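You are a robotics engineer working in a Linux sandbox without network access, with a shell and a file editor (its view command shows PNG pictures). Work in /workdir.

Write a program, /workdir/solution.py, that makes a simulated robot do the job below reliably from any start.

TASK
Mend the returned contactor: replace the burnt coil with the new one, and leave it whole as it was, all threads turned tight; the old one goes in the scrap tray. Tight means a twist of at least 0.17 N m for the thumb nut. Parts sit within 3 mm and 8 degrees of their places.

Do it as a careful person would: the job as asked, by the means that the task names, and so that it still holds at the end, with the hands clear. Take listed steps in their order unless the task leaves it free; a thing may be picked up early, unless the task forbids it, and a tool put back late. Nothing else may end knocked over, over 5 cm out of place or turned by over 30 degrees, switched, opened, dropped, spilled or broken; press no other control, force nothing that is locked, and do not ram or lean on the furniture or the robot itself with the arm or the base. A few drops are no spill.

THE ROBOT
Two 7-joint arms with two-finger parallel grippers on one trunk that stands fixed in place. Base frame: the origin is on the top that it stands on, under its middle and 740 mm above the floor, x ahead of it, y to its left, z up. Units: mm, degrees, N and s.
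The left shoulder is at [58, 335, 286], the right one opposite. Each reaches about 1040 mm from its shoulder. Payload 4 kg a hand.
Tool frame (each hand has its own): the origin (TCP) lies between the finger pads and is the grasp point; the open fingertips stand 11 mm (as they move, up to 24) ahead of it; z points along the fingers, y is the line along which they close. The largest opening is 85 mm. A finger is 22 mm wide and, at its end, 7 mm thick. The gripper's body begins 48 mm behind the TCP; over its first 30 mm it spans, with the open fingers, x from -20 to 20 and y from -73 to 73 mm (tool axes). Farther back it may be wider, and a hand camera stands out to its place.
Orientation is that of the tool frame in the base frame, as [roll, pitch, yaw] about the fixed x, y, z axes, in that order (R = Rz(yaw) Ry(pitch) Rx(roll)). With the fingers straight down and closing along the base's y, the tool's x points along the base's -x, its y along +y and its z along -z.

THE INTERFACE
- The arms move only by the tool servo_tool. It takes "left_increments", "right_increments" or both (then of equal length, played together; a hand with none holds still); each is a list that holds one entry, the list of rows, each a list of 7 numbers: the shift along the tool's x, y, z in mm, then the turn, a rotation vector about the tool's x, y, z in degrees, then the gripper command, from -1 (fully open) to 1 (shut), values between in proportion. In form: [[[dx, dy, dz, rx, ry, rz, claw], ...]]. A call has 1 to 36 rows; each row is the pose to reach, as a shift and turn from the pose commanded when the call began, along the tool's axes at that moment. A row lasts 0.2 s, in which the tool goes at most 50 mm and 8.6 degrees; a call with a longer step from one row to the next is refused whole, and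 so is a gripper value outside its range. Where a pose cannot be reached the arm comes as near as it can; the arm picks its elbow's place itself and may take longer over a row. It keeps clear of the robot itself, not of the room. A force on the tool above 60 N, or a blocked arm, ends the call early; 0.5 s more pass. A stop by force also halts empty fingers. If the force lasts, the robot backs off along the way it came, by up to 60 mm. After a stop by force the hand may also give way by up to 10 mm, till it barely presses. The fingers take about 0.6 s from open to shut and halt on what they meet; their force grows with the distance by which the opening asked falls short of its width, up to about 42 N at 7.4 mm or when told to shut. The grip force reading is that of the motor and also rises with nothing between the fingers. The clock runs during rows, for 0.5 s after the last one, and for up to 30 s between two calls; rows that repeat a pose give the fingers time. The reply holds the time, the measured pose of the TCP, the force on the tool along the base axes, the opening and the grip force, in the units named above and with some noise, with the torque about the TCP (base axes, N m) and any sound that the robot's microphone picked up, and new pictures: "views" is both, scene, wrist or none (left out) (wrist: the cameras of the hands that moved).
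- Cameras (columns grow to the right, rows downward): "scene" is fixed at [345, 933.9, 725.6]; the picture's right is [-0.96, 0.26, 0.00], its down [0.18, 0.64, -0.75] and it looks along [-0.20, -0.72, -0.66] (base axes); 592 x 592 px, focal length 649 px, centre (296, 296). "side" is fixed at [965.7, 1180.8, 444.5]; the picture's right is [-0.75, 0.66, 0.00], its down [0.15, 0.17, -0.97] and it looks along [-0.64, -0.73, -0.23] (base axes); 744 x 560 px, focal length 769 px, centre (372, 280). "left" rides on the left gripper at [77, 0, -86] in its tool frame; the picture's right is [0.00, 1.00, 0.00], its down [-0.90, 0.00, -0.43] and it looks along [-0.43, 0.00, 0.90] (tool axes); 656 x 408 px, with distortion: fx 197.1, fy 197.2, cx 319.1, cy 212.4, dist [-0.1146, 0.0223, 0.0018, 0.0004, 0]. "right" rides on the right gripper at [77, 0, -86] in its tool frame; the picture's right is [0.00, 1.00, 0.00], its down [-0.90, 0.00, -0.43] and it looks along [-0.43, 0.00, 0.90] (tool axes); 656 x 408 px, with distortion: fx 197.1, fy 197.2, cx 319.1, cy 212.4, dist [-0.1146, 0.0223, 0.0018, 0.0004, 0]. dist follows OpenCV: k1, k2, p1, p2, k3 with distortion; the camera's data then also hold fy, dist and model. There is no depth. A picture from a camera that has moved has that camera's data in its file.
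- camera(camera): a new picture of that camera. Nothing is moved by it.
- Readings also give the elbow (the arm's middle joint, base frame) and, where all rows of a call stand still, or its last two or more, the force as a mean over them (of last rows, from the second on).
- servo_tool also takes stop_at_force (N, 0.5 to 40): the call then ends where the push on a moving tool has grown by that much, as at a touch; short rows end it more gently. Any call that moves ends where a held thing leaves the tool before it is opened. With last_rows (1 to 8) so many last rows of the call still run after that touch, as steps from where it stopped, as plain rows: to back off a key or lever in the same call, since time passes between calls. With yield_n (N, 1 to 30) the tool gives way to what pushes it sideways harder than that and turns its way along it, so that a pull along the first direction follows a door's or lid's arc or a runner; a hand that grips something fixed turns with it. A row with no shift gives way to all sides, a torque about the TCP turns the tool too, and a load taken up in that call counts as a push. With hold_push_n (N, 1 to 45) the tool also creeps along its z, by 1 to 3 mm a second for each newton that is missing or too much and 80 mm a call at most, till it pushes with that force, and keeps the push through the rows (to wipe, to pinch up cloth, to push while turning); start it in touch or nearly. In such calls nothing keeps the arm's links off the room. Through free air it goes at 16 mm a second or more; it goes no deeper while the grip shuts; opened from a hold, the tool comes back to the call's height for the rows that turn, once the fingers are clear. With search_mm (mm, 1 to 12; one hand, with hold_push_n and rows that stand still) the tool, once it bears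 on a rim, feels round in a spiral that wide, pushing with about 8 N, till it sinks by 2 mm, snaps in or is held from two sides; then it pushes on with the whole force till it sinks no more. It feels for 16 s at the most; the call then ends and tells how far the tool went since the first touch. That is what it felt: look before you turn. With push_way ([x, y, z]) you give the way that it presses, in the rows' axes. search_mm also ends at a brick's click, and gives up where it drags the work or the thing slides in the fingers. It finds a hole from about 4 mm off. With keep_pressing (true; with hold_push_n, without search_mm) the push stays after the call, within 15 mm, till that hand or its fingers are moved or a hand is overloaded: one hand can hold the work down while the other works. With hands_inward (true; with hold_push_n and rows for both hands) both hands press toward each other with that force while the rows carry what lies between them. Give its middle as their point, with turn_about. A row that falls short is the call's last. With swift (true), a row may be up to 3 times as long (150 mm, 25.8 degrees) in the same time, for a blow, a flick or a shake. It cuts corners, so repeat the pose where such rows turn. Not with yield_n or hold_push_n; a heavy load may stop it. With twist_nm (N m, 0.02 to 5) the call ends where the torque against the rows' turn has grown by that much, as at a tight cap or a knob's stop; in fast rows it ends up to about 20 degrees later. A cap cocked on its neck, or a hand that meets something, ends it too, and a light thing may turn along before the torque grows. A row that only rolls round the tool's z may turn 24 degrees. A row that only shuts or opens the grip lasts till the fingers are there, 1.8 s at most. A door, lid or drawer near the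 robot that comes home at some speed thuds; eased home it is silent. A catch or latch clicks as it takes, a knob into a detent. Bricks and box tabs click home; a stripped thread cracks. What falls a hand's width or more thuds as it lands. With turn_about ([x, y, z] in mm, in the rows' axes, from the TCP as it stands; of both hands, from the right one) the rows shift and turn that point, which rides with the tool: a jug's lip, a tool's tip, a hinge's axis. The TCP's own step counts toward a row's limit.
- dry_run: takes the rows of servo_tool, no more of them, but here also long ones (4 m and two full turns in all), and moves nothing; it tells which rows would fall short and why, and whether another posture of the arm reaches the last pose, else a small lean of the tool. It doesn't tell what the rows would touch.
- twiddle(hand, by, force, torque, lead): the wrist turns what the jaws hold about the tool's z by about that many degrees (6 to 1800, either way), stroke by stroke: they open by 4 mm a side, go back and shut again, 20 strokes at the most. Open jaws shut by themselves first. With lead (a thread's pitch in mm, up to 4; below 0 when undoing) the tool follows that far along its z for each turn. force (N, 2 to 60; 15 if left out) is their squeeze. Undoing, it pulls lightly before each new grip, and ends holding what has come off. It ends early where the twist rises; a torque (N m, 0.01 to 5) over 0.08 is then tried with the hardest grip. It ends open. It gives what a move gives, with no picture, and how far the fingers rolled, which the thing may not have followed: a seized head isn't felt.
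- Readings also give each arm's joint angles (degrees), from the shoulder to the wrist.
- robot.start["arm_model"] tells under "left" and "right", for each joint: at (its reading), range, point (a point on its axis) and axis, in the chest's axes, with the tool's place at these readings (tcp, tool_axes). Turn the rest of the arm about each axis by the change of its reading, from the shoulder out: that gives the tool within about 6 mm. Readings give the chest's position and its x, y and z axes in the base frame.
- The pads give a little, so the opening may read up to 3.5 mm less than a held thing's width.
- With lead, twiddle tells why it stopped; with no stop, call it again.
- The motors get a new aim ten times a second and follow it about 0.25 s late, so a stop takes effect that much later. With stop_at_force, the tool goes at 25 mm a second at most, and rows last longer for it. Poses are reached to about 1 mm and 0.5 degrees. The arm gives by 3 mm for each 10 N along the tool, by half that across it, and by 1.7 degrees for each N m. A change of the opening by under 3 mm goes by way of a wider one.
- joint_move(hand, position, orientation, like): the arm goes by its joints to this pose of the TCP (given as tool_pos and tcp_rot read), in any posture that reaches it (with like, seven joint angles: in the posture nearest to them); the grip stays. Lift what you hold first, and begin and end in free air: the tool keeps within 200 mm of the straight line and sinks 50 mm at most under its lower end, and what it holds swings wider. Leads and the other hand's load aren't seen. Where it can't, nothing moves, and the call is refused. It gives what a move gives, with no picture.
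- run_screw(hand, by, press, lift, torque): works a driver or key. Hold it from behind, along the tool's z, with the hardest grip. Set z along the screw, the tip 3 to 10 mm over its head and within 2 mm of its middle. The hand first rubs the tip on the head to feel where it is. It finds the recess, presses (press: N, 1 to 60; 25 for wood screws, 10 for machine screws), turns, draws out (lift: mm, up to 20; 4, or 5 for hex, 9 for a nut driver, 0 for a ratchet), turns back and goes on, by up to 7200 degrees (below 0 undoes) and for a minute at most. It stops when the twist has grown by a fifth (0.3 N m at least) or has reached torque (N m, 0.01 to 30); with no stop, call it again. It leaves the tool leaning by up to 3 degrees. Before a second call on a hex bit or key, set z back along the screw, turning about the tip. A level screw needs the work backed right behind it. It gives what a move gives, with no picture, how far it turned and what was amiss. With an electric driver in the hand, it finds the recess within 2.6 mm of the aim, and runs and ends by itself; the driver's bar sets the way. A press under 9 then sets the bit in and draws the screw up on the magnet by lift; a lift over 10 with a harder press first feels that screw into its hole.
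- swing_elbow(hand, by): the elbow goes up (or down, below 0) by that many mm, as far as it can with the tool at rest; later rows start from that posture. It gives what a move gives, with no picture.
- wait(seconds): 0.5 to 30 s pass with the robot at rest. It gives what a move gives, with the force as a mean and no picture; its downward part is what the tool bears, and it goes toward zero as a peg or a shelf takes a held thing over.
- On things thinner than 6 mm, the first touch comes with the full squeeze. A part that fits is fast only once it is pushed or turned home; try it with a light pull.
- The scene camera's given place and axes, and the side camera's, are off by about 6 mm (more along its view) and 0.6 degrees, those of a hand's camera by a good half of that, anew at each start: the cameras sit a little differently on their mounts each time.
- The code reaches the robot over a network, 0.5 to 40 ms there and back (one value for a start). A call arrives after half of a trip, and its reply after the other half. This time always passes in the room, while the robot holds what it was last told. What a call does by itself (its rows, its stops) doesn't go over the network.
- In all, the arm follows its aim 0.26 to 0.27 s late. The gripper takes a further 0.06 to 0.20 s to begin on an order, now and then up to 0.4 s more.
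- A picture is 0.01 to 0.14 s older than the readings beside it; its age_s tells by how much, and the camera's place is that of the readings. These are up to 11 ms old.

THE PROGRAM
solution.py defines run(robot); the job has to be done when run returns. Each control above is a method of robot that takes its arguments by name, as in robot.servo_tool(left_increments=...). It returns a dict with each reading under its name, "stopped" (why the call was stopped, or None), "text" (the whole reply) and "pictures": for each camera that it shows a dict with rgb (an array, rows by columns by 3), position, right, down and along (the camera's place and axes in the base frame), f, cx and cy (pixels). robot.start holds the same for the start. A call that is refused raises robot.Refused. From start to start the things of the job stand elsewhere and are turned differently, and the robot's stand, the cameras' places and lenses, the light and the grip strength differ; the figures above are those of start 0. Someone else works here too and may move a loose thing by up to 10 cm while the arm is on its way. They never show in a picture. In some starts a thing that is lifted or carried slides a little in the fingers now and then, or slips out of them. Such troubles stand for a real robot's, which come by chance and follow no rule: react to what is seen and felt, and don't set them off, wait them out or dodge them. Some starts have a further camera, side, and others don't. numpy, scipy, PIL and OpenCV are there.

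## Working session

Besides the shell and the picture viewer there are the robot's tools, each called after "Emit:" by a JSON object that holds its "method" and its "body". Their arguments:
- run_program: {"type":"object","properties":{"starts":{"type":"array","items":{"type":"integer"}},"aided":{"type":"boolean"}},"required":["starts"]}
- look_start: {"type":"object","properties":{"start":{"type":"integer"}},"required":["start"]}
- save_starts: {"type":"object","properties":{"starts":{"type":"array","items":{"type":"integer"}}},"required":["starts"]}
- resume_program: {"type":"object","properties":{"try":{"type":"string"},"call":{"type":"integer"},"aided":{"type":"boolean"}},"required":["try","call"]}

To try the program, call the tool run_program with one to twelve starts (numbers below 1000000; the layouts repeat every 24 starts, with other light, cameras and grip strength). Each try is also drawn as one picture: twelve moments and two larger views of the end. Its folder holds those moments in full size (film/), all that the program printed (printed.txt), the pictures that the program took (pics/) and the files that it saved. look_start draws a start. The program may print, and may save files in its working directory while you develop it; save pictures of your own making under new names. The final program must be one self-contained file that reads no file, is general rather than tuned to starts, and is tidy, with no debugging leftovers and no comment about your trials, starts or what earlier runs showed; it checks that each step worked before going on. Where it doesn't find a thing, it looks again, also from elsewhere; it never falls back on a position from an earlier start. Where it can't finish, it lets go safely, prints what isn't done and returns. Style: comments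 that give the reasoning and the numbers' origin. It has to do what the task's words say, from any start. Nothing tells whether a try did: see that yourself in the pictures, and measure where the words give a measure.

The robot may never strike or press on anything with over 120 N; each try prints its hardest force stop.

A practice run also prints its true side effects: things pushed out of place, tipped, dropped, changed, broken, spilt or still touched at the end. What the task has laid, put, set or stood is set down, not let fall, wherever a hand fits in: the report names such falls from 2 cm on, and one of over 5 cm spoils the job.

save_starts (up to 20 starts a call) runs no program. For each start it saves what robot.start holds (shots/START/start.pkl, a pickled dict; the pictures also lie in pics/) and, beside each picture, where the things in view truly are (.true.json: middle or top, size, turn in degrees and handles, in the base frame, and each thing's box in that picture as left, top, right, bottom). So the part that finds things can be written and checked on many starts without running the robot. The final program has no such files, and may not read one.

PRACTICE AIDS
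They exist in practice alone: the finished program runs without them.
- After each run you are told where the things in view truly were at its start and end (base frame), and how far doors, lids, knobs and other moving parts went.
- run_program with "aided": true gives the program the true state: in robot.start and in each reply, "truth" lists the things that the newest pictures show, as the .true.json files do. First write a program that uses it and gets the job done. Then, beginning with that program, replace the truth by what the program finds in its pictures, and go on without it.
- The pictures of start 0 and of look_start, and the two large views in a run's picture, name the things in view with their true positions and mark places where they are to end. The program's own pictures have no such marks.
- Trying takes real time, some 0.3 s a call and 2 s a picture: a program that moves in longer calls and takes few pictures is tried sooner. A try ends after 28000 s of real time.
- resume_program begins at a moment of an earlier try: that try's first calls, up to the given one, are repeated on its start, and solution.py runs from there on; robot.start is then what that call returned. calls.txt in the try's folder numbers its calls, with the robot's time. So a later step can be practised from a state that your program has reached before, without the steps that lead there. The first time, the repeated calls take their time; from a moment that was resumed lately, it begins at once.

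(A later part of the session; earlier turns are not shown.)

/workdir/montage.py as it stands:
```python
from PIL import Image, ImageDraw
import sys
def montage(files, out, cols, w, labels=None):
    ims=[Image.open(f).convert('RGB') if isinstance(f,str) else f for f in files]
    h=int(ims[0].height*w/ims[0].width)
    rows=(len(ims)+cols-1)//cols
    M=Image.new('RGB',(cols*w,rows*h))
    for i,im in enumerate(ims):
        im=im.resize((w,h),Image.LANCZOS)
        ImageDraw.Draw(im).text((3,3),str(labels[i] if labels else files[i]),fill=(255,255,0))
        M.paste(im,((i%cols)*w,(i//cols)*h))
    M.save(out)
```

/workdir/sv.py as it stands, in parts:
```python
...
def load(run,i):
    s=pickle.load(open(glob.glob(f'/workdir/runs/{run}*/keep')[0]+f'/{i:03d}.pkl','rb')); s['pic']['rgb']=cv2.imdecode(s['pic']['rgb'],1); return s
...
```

View /workdir/pics/m.png

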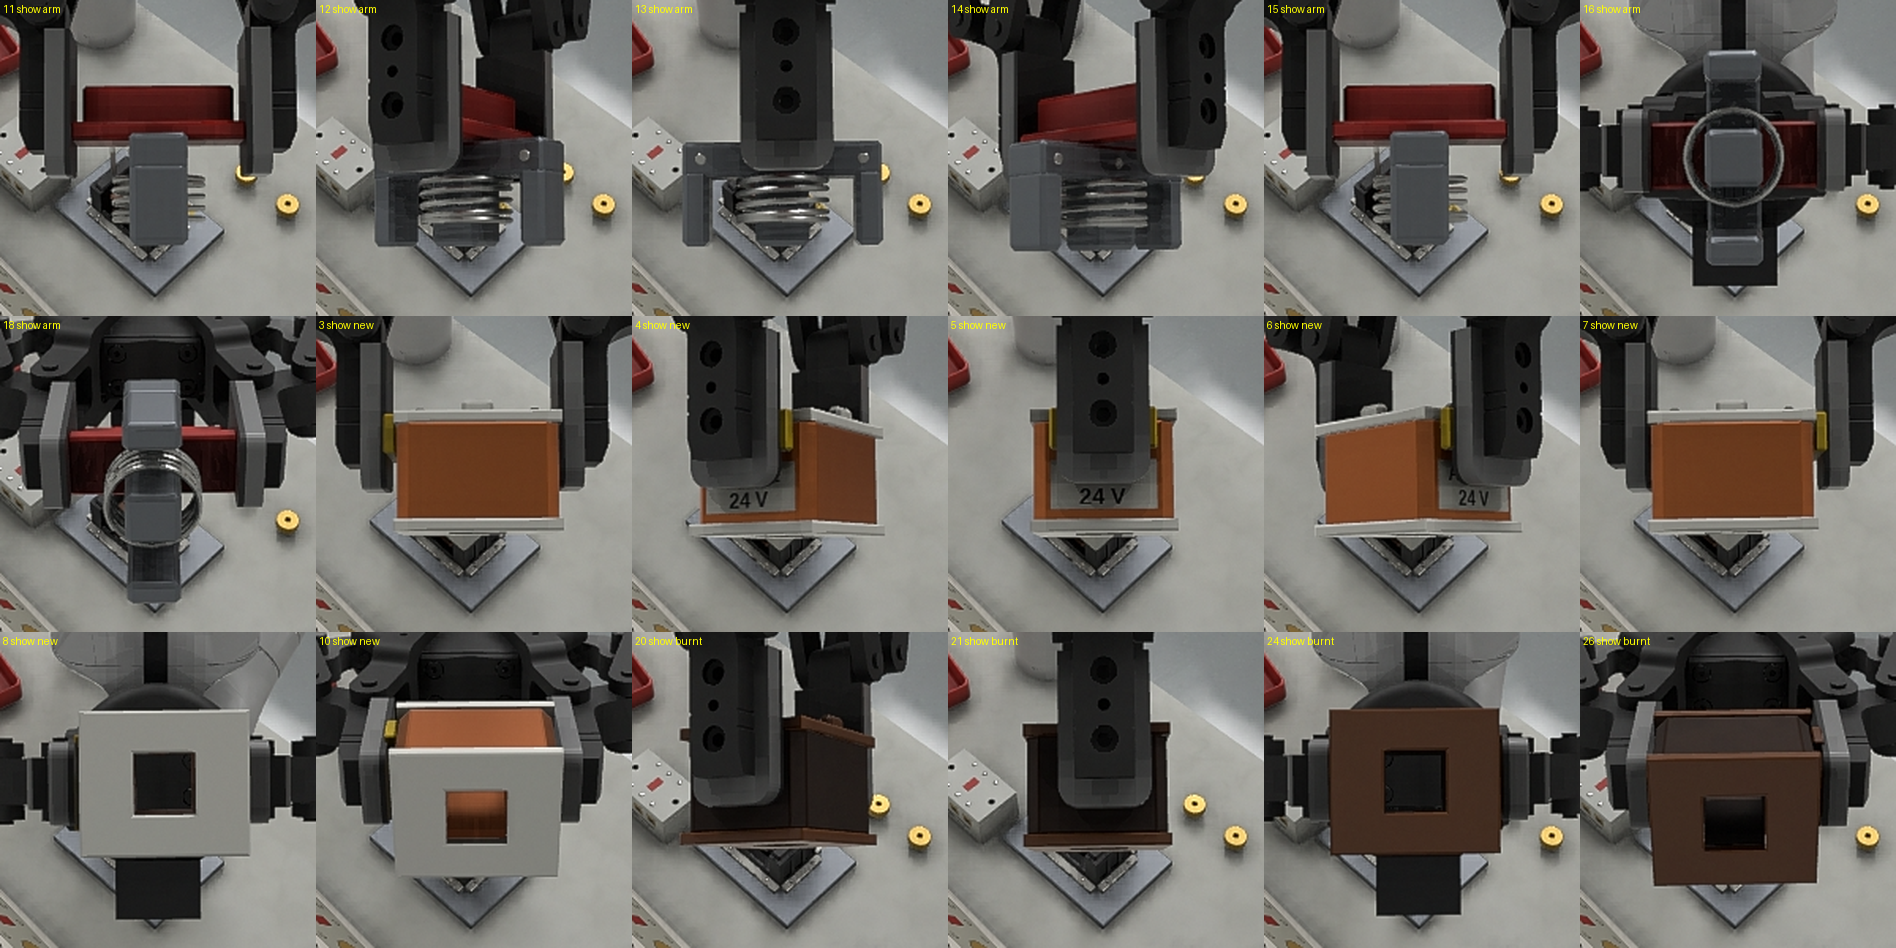

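```bash
cd /workdir; ls; ls runs | head -80; nproc; free -m; cat ana.py; cat sv.py; cat devlib.py; cat src/a_head.py
```

```text
__pycache__
ana.py
devlib.py
explore_full.py
mm.py
montage.py
pics
runs
shots
solution.py
src
start0
sv.py
t_overlay.py
003_start1
004_start1
005_start1
006_start1
007_start1
008_start1
009_start1
010_start0
011_start6
012_start30
013_start54
013_start78
014_start102
014_start126
014_start150
014_start174
014_start54
014_start78
015_start174
015_start198
015_start222
015_start246
015_start270
015_start294
015_start318
015_start342
015_start366
015_start390
015_start54
015_start6
016_start174
016_start198
016_start246
016_start318
016_start414
016_start438
016_start54
016_start6
017_start54
017_start6
2
               total        used        free      shared  buff/cache   available
Mem:            3984         314        3500          13         390        3670
Swap:              0           0           0
import json,glob,pickle,numpy as np
def truth(s):
    T={}
    for f in glob.glob(f'shots/{s}/pics/*.true.json'):
        for t in json.load(open(f))['things']:
            if 'centre' in t: T[t['name']]=t
    return T
def start(s): return pickle.load(open(f'shots/{s}/start.pkl','rb'))
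S=[s for s in range(24) if s!=15]
if __name__=='__main__':
  for s in S:
    T=truth(s); h=T['contact head']; c=np.array(h['centre'][:2]); a=np.radians(h['yaw']); R=np.array([[np.cos(a),np.sin(a)],[-np.sin(a),np.cos(a)]])
    o=f'{s:2d} '
    for n in ('coil change leaflet','new coil','spare coil kit board','scrap tray','yellow box'):
        if n in T: o+=f" {n[:6]} {str((R@(np.array(T[n]['centre'][:2])-c)).round().astype(int)):11s} {(T[n]['yaw']-h['yaw']+180)%360-180:5.0f}"
        else: o+=' '*25
    print(o, 'pole',(R@(-c)).round(), 'L',(R@([60,330]-c)).round())
import sys,pickle,glob,cv2
from montage import *
def load(run,i):
    s=pickle.load(open(glob.glob(f'/workdir/runs/{run}*/keep')[0]+f'/{i:03d}.pkl','rb')); s['pic']['rgb']=cv2.imdecode(s['pic']['rgb'],1); return s
def tags(run): return [pickle.load(open(f,'rb'))['tag'] for f in sorted(glob.glob(glob.glob(f'/workdir/runs/{run}*/keep')[0]+'/*.pkl'))]
if __name__=='__main__':
    if len(sys.argv)==2: print(' '.join(f'{i}:{t}' for i,t in enumerate(tags(sys.argv[1])))); sys.exit()
    I=[int(i) for i in sys.argv[2].split(',')]
    box=tuple(map(int,sys.argv[3:7])); S=[load(sys.argv[1],i) for i in I]
    montage([Image.fromarray(s['pic']['rgb']).crop(box) for s in S],'pics/m.png',int(sys.argv[8]),int(sys.argv[7]),[f"{i} {s['tag']}" for i,s in zip(I,S)])
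import numpy as np, os, json
from scipy.spatial.transform import Rotation as Rot
np.set_printoptions(precision=1,suppress=True)
def down(psi):
    c,s=np.cos(np.radians(psi)),np.sin(np.radians(psi))
    return np.array([[c,s,0],[s,-c,0],[0,0,-1.]])
STD=('t','stopped','pictures','text','truth','chest position','chest axes')
class Hand:
    def __init__(s,robot,name,rd,claw=-1):
        s.r=robot;s.n=name;s.rd=rd;s.claw=claw;s.sync()
    def sync(s): s.cp,s.cR=s.pose()
    def pose(s):
        return np.array(s.rd[s.n+'_tool_pos']),Rot.from_euler('xyz',s.rd[s.n+'_tcp_rot'],degrees=True).as_matrix()
    def show(s,tag=''):
        r=s.rd;n=s.n
        extra={k:v for k,v in r.items() if k not in STD and not k.startswith(('left_','right_','arm_model')) and 'allow' not in k}
        print(tag,'t',r['t'],'p',r[n+'_tool_pos'],r[n+'_tcp_rot'],'F',r[n+'_ft_force'],'T',r[n+'_ft_torque'],'w',r[n+'_grip_width'],r[n+'_grip_force'],'q',np.array(r[n+'_joint angles']).round().astype(int),(r['stopped'] or '')[:70],{k:str(v)[:150] for k,v in extra.items() if not k.startswith('stopped in')} or '')
    def truth(s,*names):
        for t in s.rd.get('truth',[]):
            if 'centre' in t and (not names or any(n in t['name'] for n in names)): print('     ',t['name'],t['centre'],t['size'],t['yaw'],t['tilt'],t['foot_top_z'])
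    def rows(s,p,R,step=40,claw=None):
        p0,R0=s.cp,s.cR
        d=R0.T@(np.array(p)-p0); w=Rot.from_matrix(R0.T@R).as_rotvec(degrees=True)
        n=int(max(1,np.ceil(np.linalg.norm(d)/step),np.ceil(np.linalg.norm(w)/8)))
        if claw is not None: s.claw=claw
        return [[*map(float,d*k/n),*map(float,w*k/n),s.claw] for k in range(1,n+1)]
    def go(s,p,R=None,step=40,claw=None,hold=1,tag='go',**kw):
        if R is None: R=s.cR
        rows=s.rows(p,R,step,claw)
        s.rd=s.r.servo_tool(**{s.n+'_increments':[rows+[rows[-1]]*hold]},**kw)
        s.cp,s.cR=np.array(p,float),R
        if s.rd['stopped'] or 'hold_push_n' in kw or 'yield_n' in kw: s.sync()
        elif np.linalg.norm(s.pose()[0]-s.cp)>6: s.show('SHORT'); print(s.rd['text'][-300:]); raise SystemExit
        s.show(tag)
        return s.rd
    def fine(s,p,R=None,n=3,**kw):
        if R is None: R=s.cR
        for i in range(n):
            m,M=s.pose(); e=np.array(p)-m
            if np.abs(e).max()<0.25: break
            s.go(s.cp+e,R@M.T@s.cR,tag='fine',hold=0)
    def grip(s,w=None,claw=None,**kw):
        if claw is None: claw=1-2*w/85
        return s.go(s.cp,s.cR,claw=float(claw),hold=1,tag='grip',**kw)
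    def call(s,name,**kw):
        s.rd=getattr(s.r,name)(**kw); s.sync(); s.show(name); return s.rd
import numpy as np
import cv2
from scipy.optimize import least_squares
from scipy.spatial.transform import Rotation

UP = np.array([0.0, 0.0, 1.0])


def unit(v):
    return np.asarray(v, float) / np.linalg.norm(v)


def wrap(angle):
    return (angle + 180.0) % 360.0 - 180.0


def rot(rotvec_deg):
    return cv2.Rodrigues(np.radians(np.asarray(rotvec_deg, float)))[0]


def rotvec(R):
    return Rotation.from_matrix(R).as_rotvec(degrees=True)


def frame(p=(0, 0, 0), R=None, yaw=0.0):
    """A pose as a 4x4 matrix."""
    T = np.eye(4)
    T[:3, :3] = rot([0, 0, yaw]) if R is None else R
    T[:3, 3] = p
    return T


def inv(T):
    return frame(-T[:3, :3].T @ T[:3, 3], T[:3, :3].T)


def apply(T, points):
    return np.asarray(points, float) @ T[:3, :3].T + T[:3, 3]
```

```bash
cd /workdir; cat explore_full.py; cat t_overlay.py; python3 -c "import numpy, scipy, cv2, PIL, sys; print(sys.version, numpy.__version__, scipy.__version__, cv2.__version__, PIL.__version__)"; python3 -c "import numba" ; which gcc g++ cc
```

```text
import sys,time; sys.path.insert(0,'/workdir')
from devlib import *
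import pickle,cv2
def run(robot):
    L=Hand(robot,'left',robot.start)
    shots=[]
    print('wall',time.time())
    def shot(tag,cam='left'):
        r=robot.camera(camera=cam); L.rd['truth']=r['truth']
        pic=dict(r['pictures'][cam]); pic['rgb']=cv2.imencode('.png',pic['rgb'])[1]; os.makedirs('keep',exist_ok=True)
        pickle.dump(dict(tag=tag,pic=pic,pose=L.pose(),w=L.rd['left_grip_width'],truth=r['truth']),open(f'keep/{len(shots):03d}.pkl','wb')); shots.append(tag)
    go0=L.go
    def go(*a,**k):
        r=go0(*a,**k)
        if r['stopped'] and 'held thing' in r['stopped']:
            print('DROP',r.get('heard')); robot.wait(seconds=2); shot('drop'); shot('drop','scene'); shot('drop','side'); L.truth('coil','head','nut','arma')
            for t in L.rd['truth']:
                if 'centre' in t and t['tilt']>20 and t['centre'][2]>0 and 'leaf' not in t['name']:
                    P=np.array(t['centre'],float); go0(L.cp*[1,1,0]+[0,0,170],claw=-1); go0(P*[1,1,0]+[0,0,170]); go0(P+[0,0,90],down(45)); shot('tipped'); go0(L.cp,down(135)); shot('tipped')
            raise SystemExit
        return r
    L.go=go
    C=np.array([364.3,378.2,0]);a=np.radians(-135);RC=np.array([[np.cos(a),-np.sin(a),0],[np.sin(a),np.cos(a),0],[0,0,1]])
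    W=lambda x,y,z:C+RC@[x,y,z]
    cl=lambda w:1-2*w/85
    def touch(z,step=1.0,f=3):
        p=L.cp.copy();p[2]=z;R=L.cR
        L.go(p,step=step,stop_at_force=f,tag='touch')
        m=L.pose()[0]; L.cp=np.array([p[0],p[1],m[2]]) if L.rd['stopped'] else p; L.cR=R
    def rows(rs,**kw):
        L.rd=robot.servo_tool(left_increments=[rs],**kw); L.show('rows')
    def stroke(sign,back=True,w=18,**kw):
        g=cl(w);rs=[[0,0,0,0,0,0,g]]+[[0,0,sign*24*k/360,0,0,sign*24.*k,g] for k in range(1,10)]
        rs.append(rs[-1]);dz=sign*0.6
        rs+=[[0,0,dz,0,0,sign*216.,cl(34)]]+[[0,0,dz,0,0,sign*24.*k,cl(34)] for k in range(8,-1,-1)]; L.claw=cl(34)
        rows(rs,**kw); L.cp=L.cp-[0,0,dz]
    side=robot.start['pictures']['side']; al=np.array(side['along']); SP=np.array(side['position'])+250*al
    def show(tag,off=15):
        if not SHOW: return
        p0,R0=L.cp.copy(),L.cR.copy(); q0=L.rd['left_joint angles']; c0=L.claw; L.grip(claw=1)
        L.go([450,400,400],down(0)); 
        def ori(pitch,roll): return Rot.from_euler('y',-pitch,degrees=True).as_matrix()@down(0)@Rot.from_euler('z',roll,degrees=True).as_matrix()
        for pitch,roll in ((60,0),(100,0),(143,0),(105,-50),(60,-90),(105,-130),(60,-180),(100,-180),(60,-90),(60,0)):
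            R=ori(pitch,roll); L.go(SP-R[:,2]*off,R)
            if len(shots) and (pitch,roll) in done.setdefault(tag,set()): continue
            done[tag].add((pitch,roll)); shot('show '+tag,'side')
        L.go([450,400,400],down(0)); L.call('joint_move',hand='left',position=[450,400,400],orientation=[180,0,0],like=[-20,15,0,90,0,75,0]); L.go(p0,R0)
    done={}
    SHOW=robot.start['t']==0 and round(side['f'])>0 and os.getcwd().endswith('54')
    def where(name,near):
        c=[t for t in L.rd['truth'] if t['name']==name and 'centre' in t]
        t=min(c,key=lambda t:np.linalg.norm(np.array(t['centre'])[:2]-near[:2])); d=np.array(t['centre'],float)-near; d[2]=0
        print('where',name,t['centre'],t['yaw'],d)
        return near+d if np.linalg.norm(d)>4 else near
    def repick(name,P,w):
        L.go(P*[1,1,0]+[0,0,170],claw=cl(w)); shot('hover'); P=where(name,P)
        L.go(P*[1,1,0]+[0,0,170]); L.go(P+[0,0,50],step=20); shot('hover'); P=where(name,P); L.go(P+[0,0,50]); L.go(P,step=20); L.grip(w-24 if w<80 else 52); return P
    L.go(W(0,0,200),down(135));shot('whole');L.go(W(0,0,160),down(45));shot('whole')
    park={1:W(-50,-125,0),-1:W(-110,-125,0)}
    for s in (1,-1):
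        L.go(W(34*s,0,160),down(-75),claw=cl(40)); L.go(W(34*s,0,127),step=12)
        for k in range(10): stroke(-1)
        L.grip(21); L.go(L.cp+[0,0,.5],down(35)); L.go(L.cp+[0,0,6],step=.5,stop_at_force=3)
        assert not L.rd['stopped']
        L.go(W(34*s,0,165),down(45)); shot('nutheld')
        if s==1: show('nut')
        L.go(park[s]+[0,0,165]); L.go(park[s]+[0,0,35]); touch(15); L.grip(45); park[s][2]=L.pose()[0][2]
        L.go(L.cp+[0,0,140])
    HP=W(-150,50,0);AP=W(-140,-45,0);BP=W(130,50,0)
    L.go(W(0,0,150),down(45),claw=-1);shot('nonuts');L.go(W(0,0,92),step=15);L.grip(52);shot('headheld')
    L.go(W(0,0,165),step=6);shot('headheld');show('head');L.go(HP+[0,0,165]);L.go(HP+[0,0,44]);touch(25);L.grip(85);HP[2]=L.pose()[0][2]
    L.go(HP+[0,0,130])
    L.go(W(0,0,150),claw=cl(65));shot('arm');L.go(W(0,0,89),step=15);L.grip(42);shot('armheld');L.truth('arma')
    L.go(W(0,0,105),step=3);L.go(W(0,0,170),step=10);show('arm');L.go(AP+[0,0,170]);L.go(AP+[0,0,48]);touch(30);L.grip(65);AP[2]=L.pose()[0][2]
    L.go(AP+[0,0,130])
    L.go(W(0,0,140),down(45));shot('burnt');L.go(W(0,-1.5,58),step=15);L.grip(41);shot('burntheld');L.truth('burnt')
    L.go(W(0,-1.5,95),step=3);L.go(W(0,0,160),step=10);show('burnt');L.go(BP+[0,0,160]);L.go(BP+[0,0,42]);touch(20);L.grip(65);L.go(BP+[0,0,160])
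    L.go(W(0,0,160));L.go(W(0,0,125),down(135));shot('empty');L.go(W(0,0,125),down(45));shot('empty');L.go(W(0,0,70),step=15);shot('empty');L.go(W(0,0,160))
    if SHOW: L.go(W(0,0,125),down(-45));shot('empty');L.go(W(0,0,160),down(45))
    N=np.array([525,639,0.])
    L.go(N+[0,0,160],down(106));L.go(N+[0,0,80]);shot('new');N=where('new coil',N);L.go(N+[0,0,80]);L.go(N+[0,0,41],step=10);L.grip(41)
    L.go(N+[0,0,60],step=5);L.go(N+[0,0,60],down(136));touch(25);L.grip(65);L.go(L.cp+[0,0,50]);shot('new');L.truth('new')
    L.go(L.cp,down(46));L.go(L.cp,down(-44));shot('new');N=where('new coil',N);L.go(N+[0,0,90]);L.go(N+[0,0,41],step=10);L.grip(41);shot('newheld');L.truth('new')
    L.go(N+[0,0,160]);show('new');L.go(W(0,-1.5,160),down(45));shot('newheld');L.truth('new');L.go(W(0,-1.5,95),step=15);touch(50,step=1.5,f=4);shot('newin');L.truth('new')
    if L.pose()[0][2]>61:
        L.go(L.cp,hold=2,hold_push_n=8,search_mm=4); print(L.rd['text'][-300:]); shot('newin');L.truth('new'); L.cR=down(45)
    L.grip(60);L.go(W(0,0,170),step=20)
    repick('sprung armature',AP,65);shot('armheld');L.truth('arma');L.go(L.cp*[1,1,0]+[0,0,170],step=20)
    L.go(W(0,0,170));L.go(W(0,0,110),step=15);shot('armheld');L.truth('arma');touch(82,f=4);shot('armin');L.truth('arma')
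    if L.pose()[0][2]>AP[2]+52:
        L.go(L.cp,hold=2,hold_push_n=6,search_mm=3); print(L.rd['text'][-300:]); shot('armin');L.truth('arma'); L.cR=down(45)
    L.grip(60);L.go(W(0,0,170),step=20)
    repick('contact head',HP,85);shot('headheld');L.go(L.cp*[1,1,0]+[0,0,165],step=20);L.go(W(0,0,165));shot('headheld');L.truth('head')
    touch(134,f=4);L.truth('head')
    if L.pose()[0][2]>137:
        L.go(L.cp,hold=2,hold_push_n=8,search_mm=4); print(L.rd['text'][-300:]); L.cR=down(45)
    if L.pose()[0][2]>112: touch(110,step=2,f=6)
    shot('headin');L.truth('head')
    if L.pose()[0][2]>112:
        L.go(L.cp,hold=2,hold_push_n=8,search_mm=4); print(L.rd['text'][-300:]); L.cR=down(45)
    touch(85,step=1,f=10);shot('headin');L.truth('head')
    if L.pose()[0][2]>HP[2]+59:
        L.go(L.cp,hold=2,hold_push_n=8,search_mm=4); print(L.rd['text'][-300:]); L.cR=down(45);shot('headin');L.truth('head')
    L.grip(85);L.go(W(0,0,150),step=15);shot('headin');L.truth('head','arma')
    for s in (1,-1):
        L.go(W(0,0,165),down(45));repick('thumb nut',park[s],45);shot('nutheld');L.go(L.cp*[1,1,0]+[0,0,165]);L.go(W(34*s,0,165),down(141));L.go(W(34*s,0,145),step=8);shot('nutheld');L.truth('nut')
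        L.go(W(34*s,0,165));L.go(park[s]*[1,1,0]+[0,0,165],down(45));L.go(park[s]+[0,0,8],step=30);touch(15);L.grip(45);L.go(L.cp+[0,0,140])
exec(open('src/a_head.py').read())
from ana import *
from montage import *
def fk(m,q):
    T=np.eye(4);pts=[]
    for p,a,at,qi in zip(m['point'],m['axis'],m['at'],q):
        pts.append(apply(T,p)); R=rot(unit(a)*(qi-at)); T=T@frame(np.array(p)-R@p,R)
    return np.array(pts)+[0,0,285.9], frame([0,0,285.9])@T@frame(m['tcp'],np.array(m['tool_axes']).T)
def proj(c,P):
    d=P-c['position']; z=d@c['along']; return np.stack([c['cx']+c['f']*(d@c['right'])/z,c['cy']+c['f']*(d@c['down'])/z],-1),z
def line(a,b,r,n): return [(*(np.array(a)*(1-t)+np.array(b)*t),r) for t in np.linspace(0,1,n)]
HAND=np.array(line([0,0,-75],[0,0,-310],46,7)+[(83,0,-100,24),(60,0,-112,14),(-45,0,-80,22),(-45,0,-100,22),(65,25,-152,24),(65,-25,-152,24)]+
  [(0,s*y,z,r) for s in(1,-1) for y,z,r in((46,2,12),(48,-14,12),(55,-35,18),(56,-58,18),(45,-78,20))])
POLE=np.array(line([0,0,25],[0,0,60],48,2)+line([-70,0,100],[55,0,100],32,5)+line([0,0,100],[-150,0,900],22,20))
ims=[]
for s,cam in ((0,'scene'),(0,'side'),(8,'side'),(14,'scene'),(13,'scene'),(5,'scene')):
    d=start(s);c=d['pictures'][cam];im=cv2.resize(c['rgb'],None,fx=1.5,fy=1.5)
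    sp=[POLE]
    for h in('left','right'):
        J,T=fk(d['arm_model'][h],d[h+'_joint angles'])
        sp.append(np.c_[apply(T,HAND[:,:3]),HAND[:,3]])
        sp.append(np.array(line([*J[0][:2],40],J[1],48,6)+line(J[1],J[3],50,8)+line(J[3],J[5],45,7)))
    sp=np.vstack(sp);uv,z=proj(c,sp[:,:3])
    for u,zz,r in zip(uv,z,sp[:,3]):
        if zz>50: cv2.circle(im,tuple((u*1.5).round().astype(int).tolist()),int(1.5*r*c['f']/zz),(0,255,0),1)
    ims.append(Image.fromarray(im[:840,:888] if cam=='scene' else im[:840,150:1038]))
montage(ims,'pics/m.png',3,660,['']*6)
m=start(1)['arm_model']['left']
for q,p in (([12.5, 47.9, 54.2, 106.2, -49.4, 52.7, -114.8],[479.8, 492.4, 60.7]),([44.0, 26.8, 71.4, 127.2, -34.3, 49.2, -175.7],[363.8, 376.4, 140.9])):
    print(fk(m,q)[1][:3,3]-p)
3.13.15 (main, Aug  5 2026, 12:25:43) [GCC 15.3.0] 2.3.5 1.16.1 4.12.0 12.3.0Traceback (most recent call last):
  File "<string>", line 1, in <module>
    import numba
ModuleNotFoundError: No module named 'numba'
which: no gcc in (/usr/local/sbin:/usr/local/bin:/usr/sbin:/usr/bin:/sbin:/bin)
which: no g++ in (/usr/local/sbin:/usr/local/bin:/usr/sbin:/usr/bin:/sbin:/bin)
which: no cc in (/usr/local/sbin:/usr/local/bin:/usr/sbin:/usr/bin:/sbin:/bin)
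```

```bash
cd /workdir; cat montage.py; python3 sv.py 017_start54; python3 sv.py 014_start78; python3 sv.py 017_start54 27,28,29,30,31,32,33,34,35,36,37,38 180 60 480 360 480 4
```

```text
from PIL import Image, ImageDraw
import sys
def montage(files, out, cols, w, labels=None):
    ims=[Image.open(f).convert('RGB') if isinstance(f,str) else f for f in files]
    h=int(ims[0].height*w/ims[0].width)
    rows=(len(ims)+cols-1)//cols
    M=Image.new('RGB',(cols*w,rows*h))
    for i,im in enumerate(ims):
        im=im.resize((w,h),Image.LANCZOS)
        ImageDraw.Draw(im).text((3,3),str(labels[i] if labels else files[i]),fill=(255,255,0))
        M.paste(im,((i%cols)*w,(i//cols)*h))
    M.save(out)
0:whole 1:whole 2:new 3:show new 4:show new 5:show new 6:show new 7:show new 8:show new 9:show new 10:show new 11:show arm 12:show arm 13:show arm 14:show arm 15:show arm 16:show arm 17:show arm 18:show arm 19:show burnt 20:show burnt 21:show burnt 22:show burnt 23:show burnt 24:show burnt 25:show burnt 26:show burnt 27:empty 28:empty 29:empty 30:empty 31:empty 32:empty 33:empty 34:empty 35:empty 36:empty 37:empty 38:empty
0:whole 1:whole 2:nutheld 3:nutheld 4:headheld 5:headheld 6:armheld 7:burntheld 8:new 9:new 10:new 11:newheld 12:newheld 13:newin 14:hover 15:hover 16:armheld 17:armheld 18:armin 19:armin 20:hover 21:hover 22:headheld 23:headheld 24:headin 25:headin 26:headin 27:headin 28:hover 29:hover 30:nutheld 31:nutheld 32:nuton 33:nuton 34:nuton 35:nuton 36:nuton 37:nuton 38:done 39:hover 40:hover 41:nutheld 42:nutheld 43:nuton 44:nuton 45:nuton 46:nuton 47:nuton 48:done
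```

View /workdir/pics/m.png

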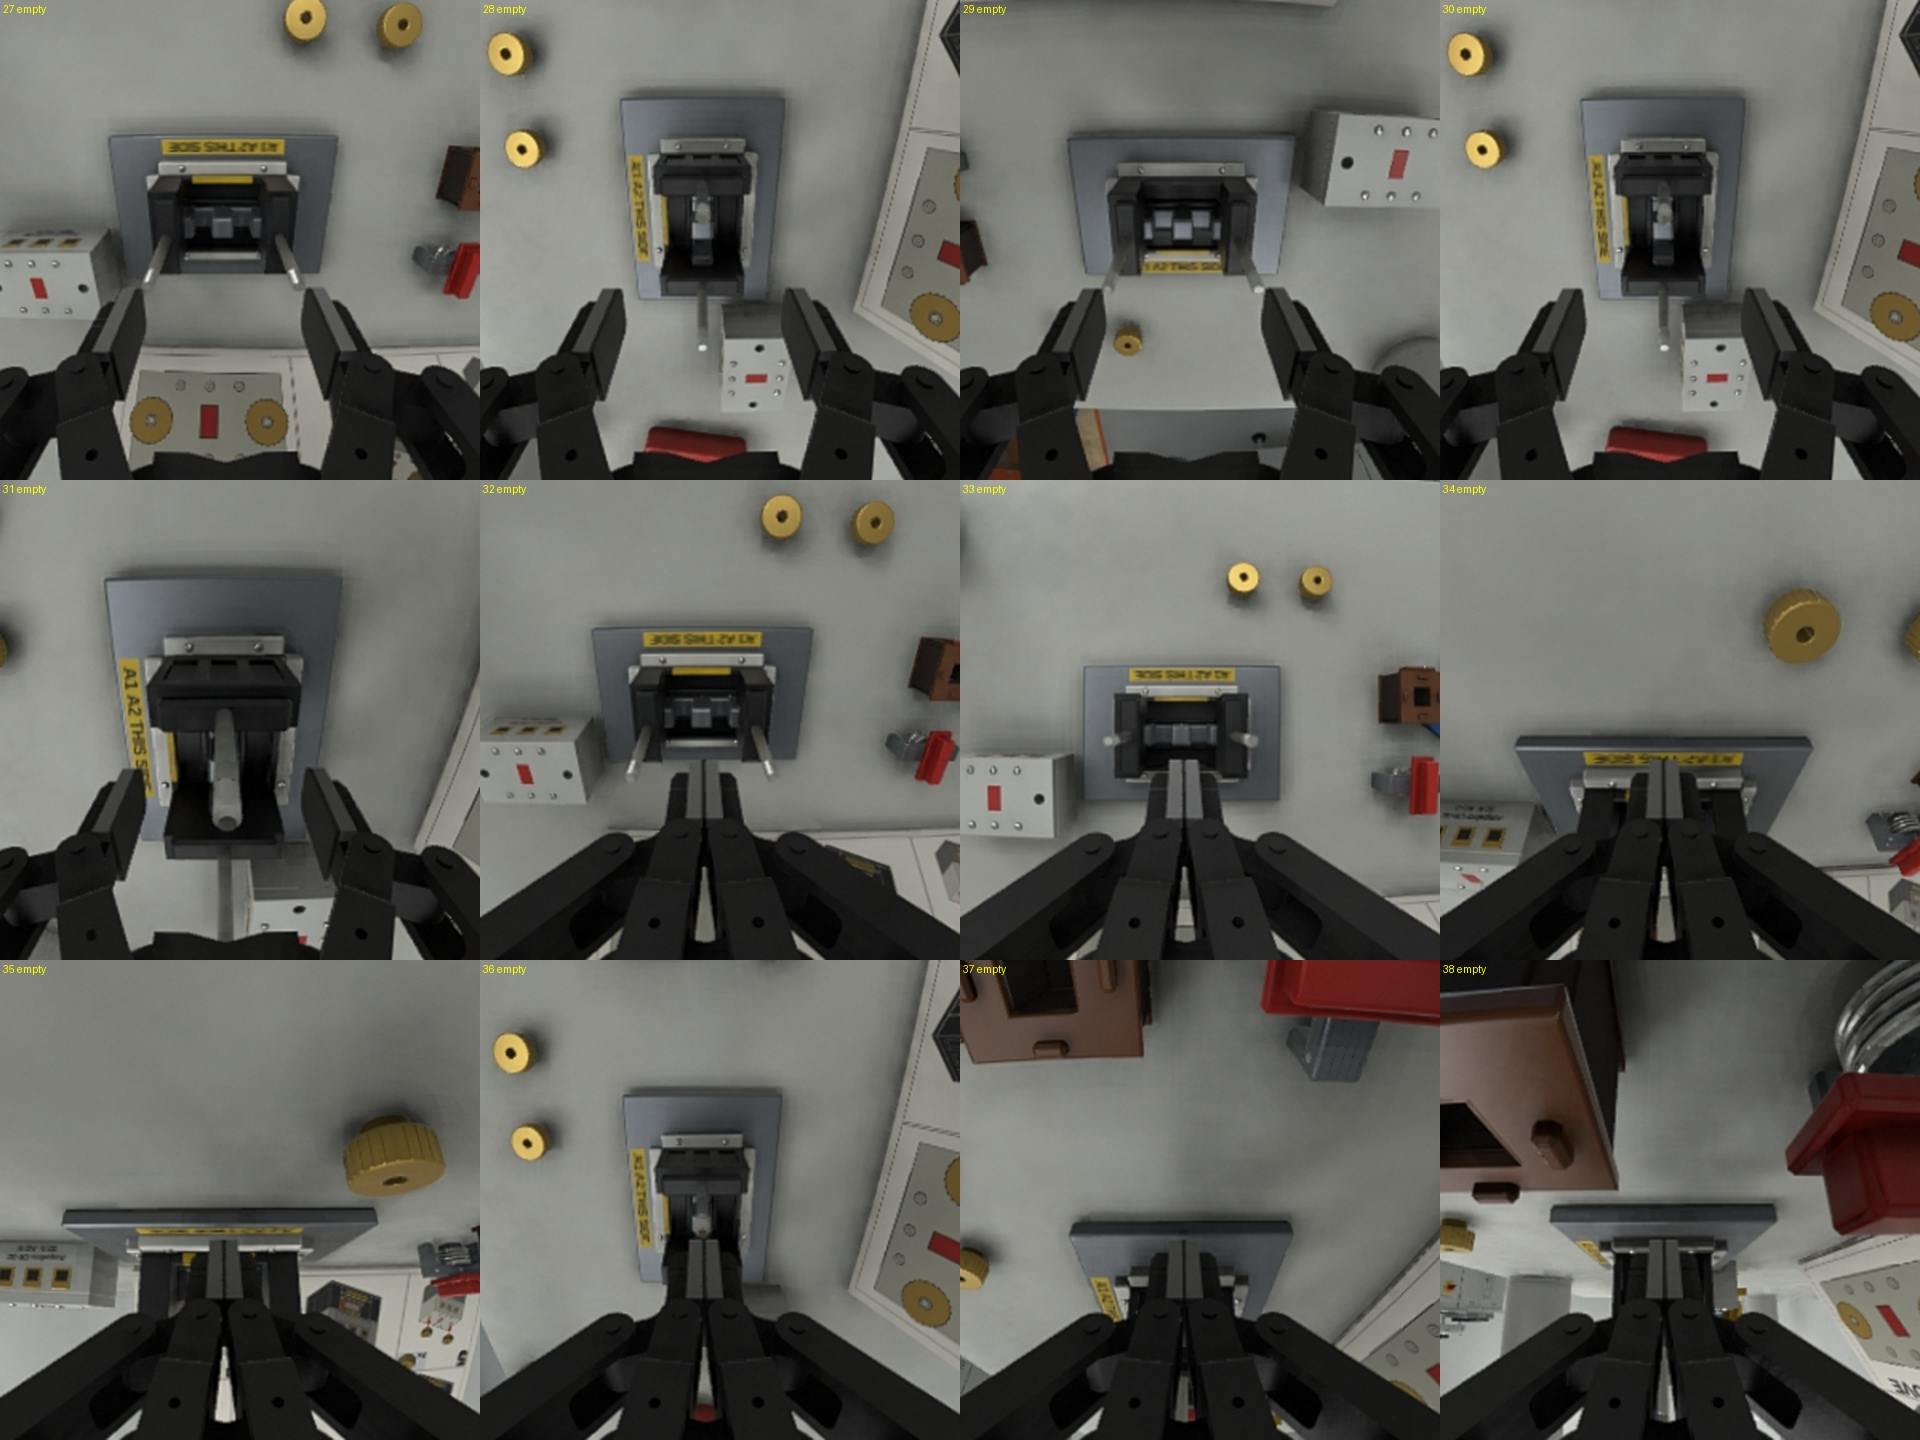

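View /workdir/start0/pics/000_scene.png

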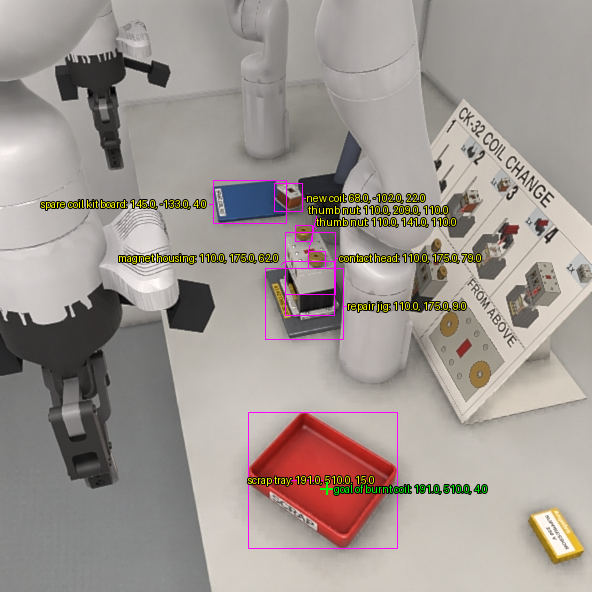

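```bash
cd /workdir; python3 sv.py 017_start54 3,4,5,6,7,8,9,10,11,12,13,14,15,16,17,18 252 160 492 400 400 4; python3 - <<'E'
from sv import *
s=load('017_start54',27)
print({k:(v if k!='rgb' else v.shape) for k,v in s['pic'].items()})
for t in s['truth']: print(t)
E
```

```text
{'position': array([309.1, 432.6, 231.6]), 'right': array([ 7.069e-01,  7.073e-01, -3.000e-04]), 'down': array([ 0.6386, -0.6382,  0.4298]), 'along': array([ 0.3037, -0.3041, -0.9029]), 'f': 197.1, 'cx': 319.1, 'cy': 212.4, 'fy': 197.2, 'dist': array([-0.1146,  0.0223,  0.0018,  0.0004,  0.    ]), 'model': 'radial', 'age_s': 0.036, 'rgb': (408, 656, 3)}
{'name': 'new coil', 'centre': [525.0, 638.0, 25.0], 'size': [36.0, 45.0, 33.0], 'yaw': 106.0, 'tilt': 0, 'foot_top_z': [8.0, 41.0]}
{'name': 'sprung armature', 'centre': [527.0, 483.0, 21.0], 'size': [52.0, 46.0, 42.0], 'yaw': -135.0, 'tilt': 0, 'foot_top_z': [0.0, 42.0]}
{'name': 'contact head', 'centre': [301.0, 251.0, 23.0], 'size': [88.0, 56.0, 46.0], 'yaw': -135.0, 'tilt': 0, 'foot_top_z': [0.0, 46.0]}
{'name': 'thumb nut', 'centre': [354.0, 544.0, 9.0], 'size': [25.0, 25.0, 17.0], 'yaw': 9.0, 'tilt': 0, 'foot_top_z': [0.0, 17.0]}
{'name': 'thumb nut', 'centre': [311.0, 502.0, 9.0], 'size': [25.0, 25.0, 17.0], 'yaw': 8.0, 'tilt': 0, 'foot_top_z': [0.0, 17.0]}
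{'name': 'burnt coil', 'centre': [476.0, 533.0, 17.0], 'size': [36.0, 45.0, 33.0], 'yaw': -135.0, 'tilt': 0, 'foot_top_z': [0.0, 33.0]}
{'name': 'scrap tray', 'top': [104.0, 146.0, 4.0], 'size': [136.0, 106.0], 'yaw': -148.0}
{'name': 'magnet housing', 'centre': [364.0, 378.0, 62.0], 'size': [88.0, 56.0, 104.0], 'yaw': -135.0, 'tilt': 0, 'foot_top_z': [10.0, 114.0]}
{'name': 'repair jig', 'centre': [364.0, 378.0, 9.0], 'size': [160.0, 110.0, 17.0], 'yaw': -135.0, 'tilt': 0, 'foot_top_z': [0.0, 17.0]}
{'name': 'coil change leaflet', 'centre': [612.0, 288.0, 133.0], 'size': [420.0, 193.0, 265.0], 'yaw': -136.0, 'tilt': 0, 'foot_top_z': [0.0, 265.0]}
{'name': 'spare coil kit board', 'centre': [549.0, 608.0, 4.0], 'size': [120.0, 130.0, 8.0], 'yaw': -168.0, 'tilt': 0, 'foot_top_z': [0.0, 8.0]}
{'name': 'scrap tray', 'centre': [104.0, 146.0, 15.0], 'size': [150.0, 120.0, 30.0], 'yaw': -148.0, 'tilt': 0, 'foot_top_z': [0.0, 30.0]}
{'name': 'yellow box', 'centre': [138.0, -74.0, 8.0], 'size': [56.0, 36.0, 16.0], 'yaw': -134.0, 'tilt': 0, 'foot_top_z': [0.0, 16.0]}
```

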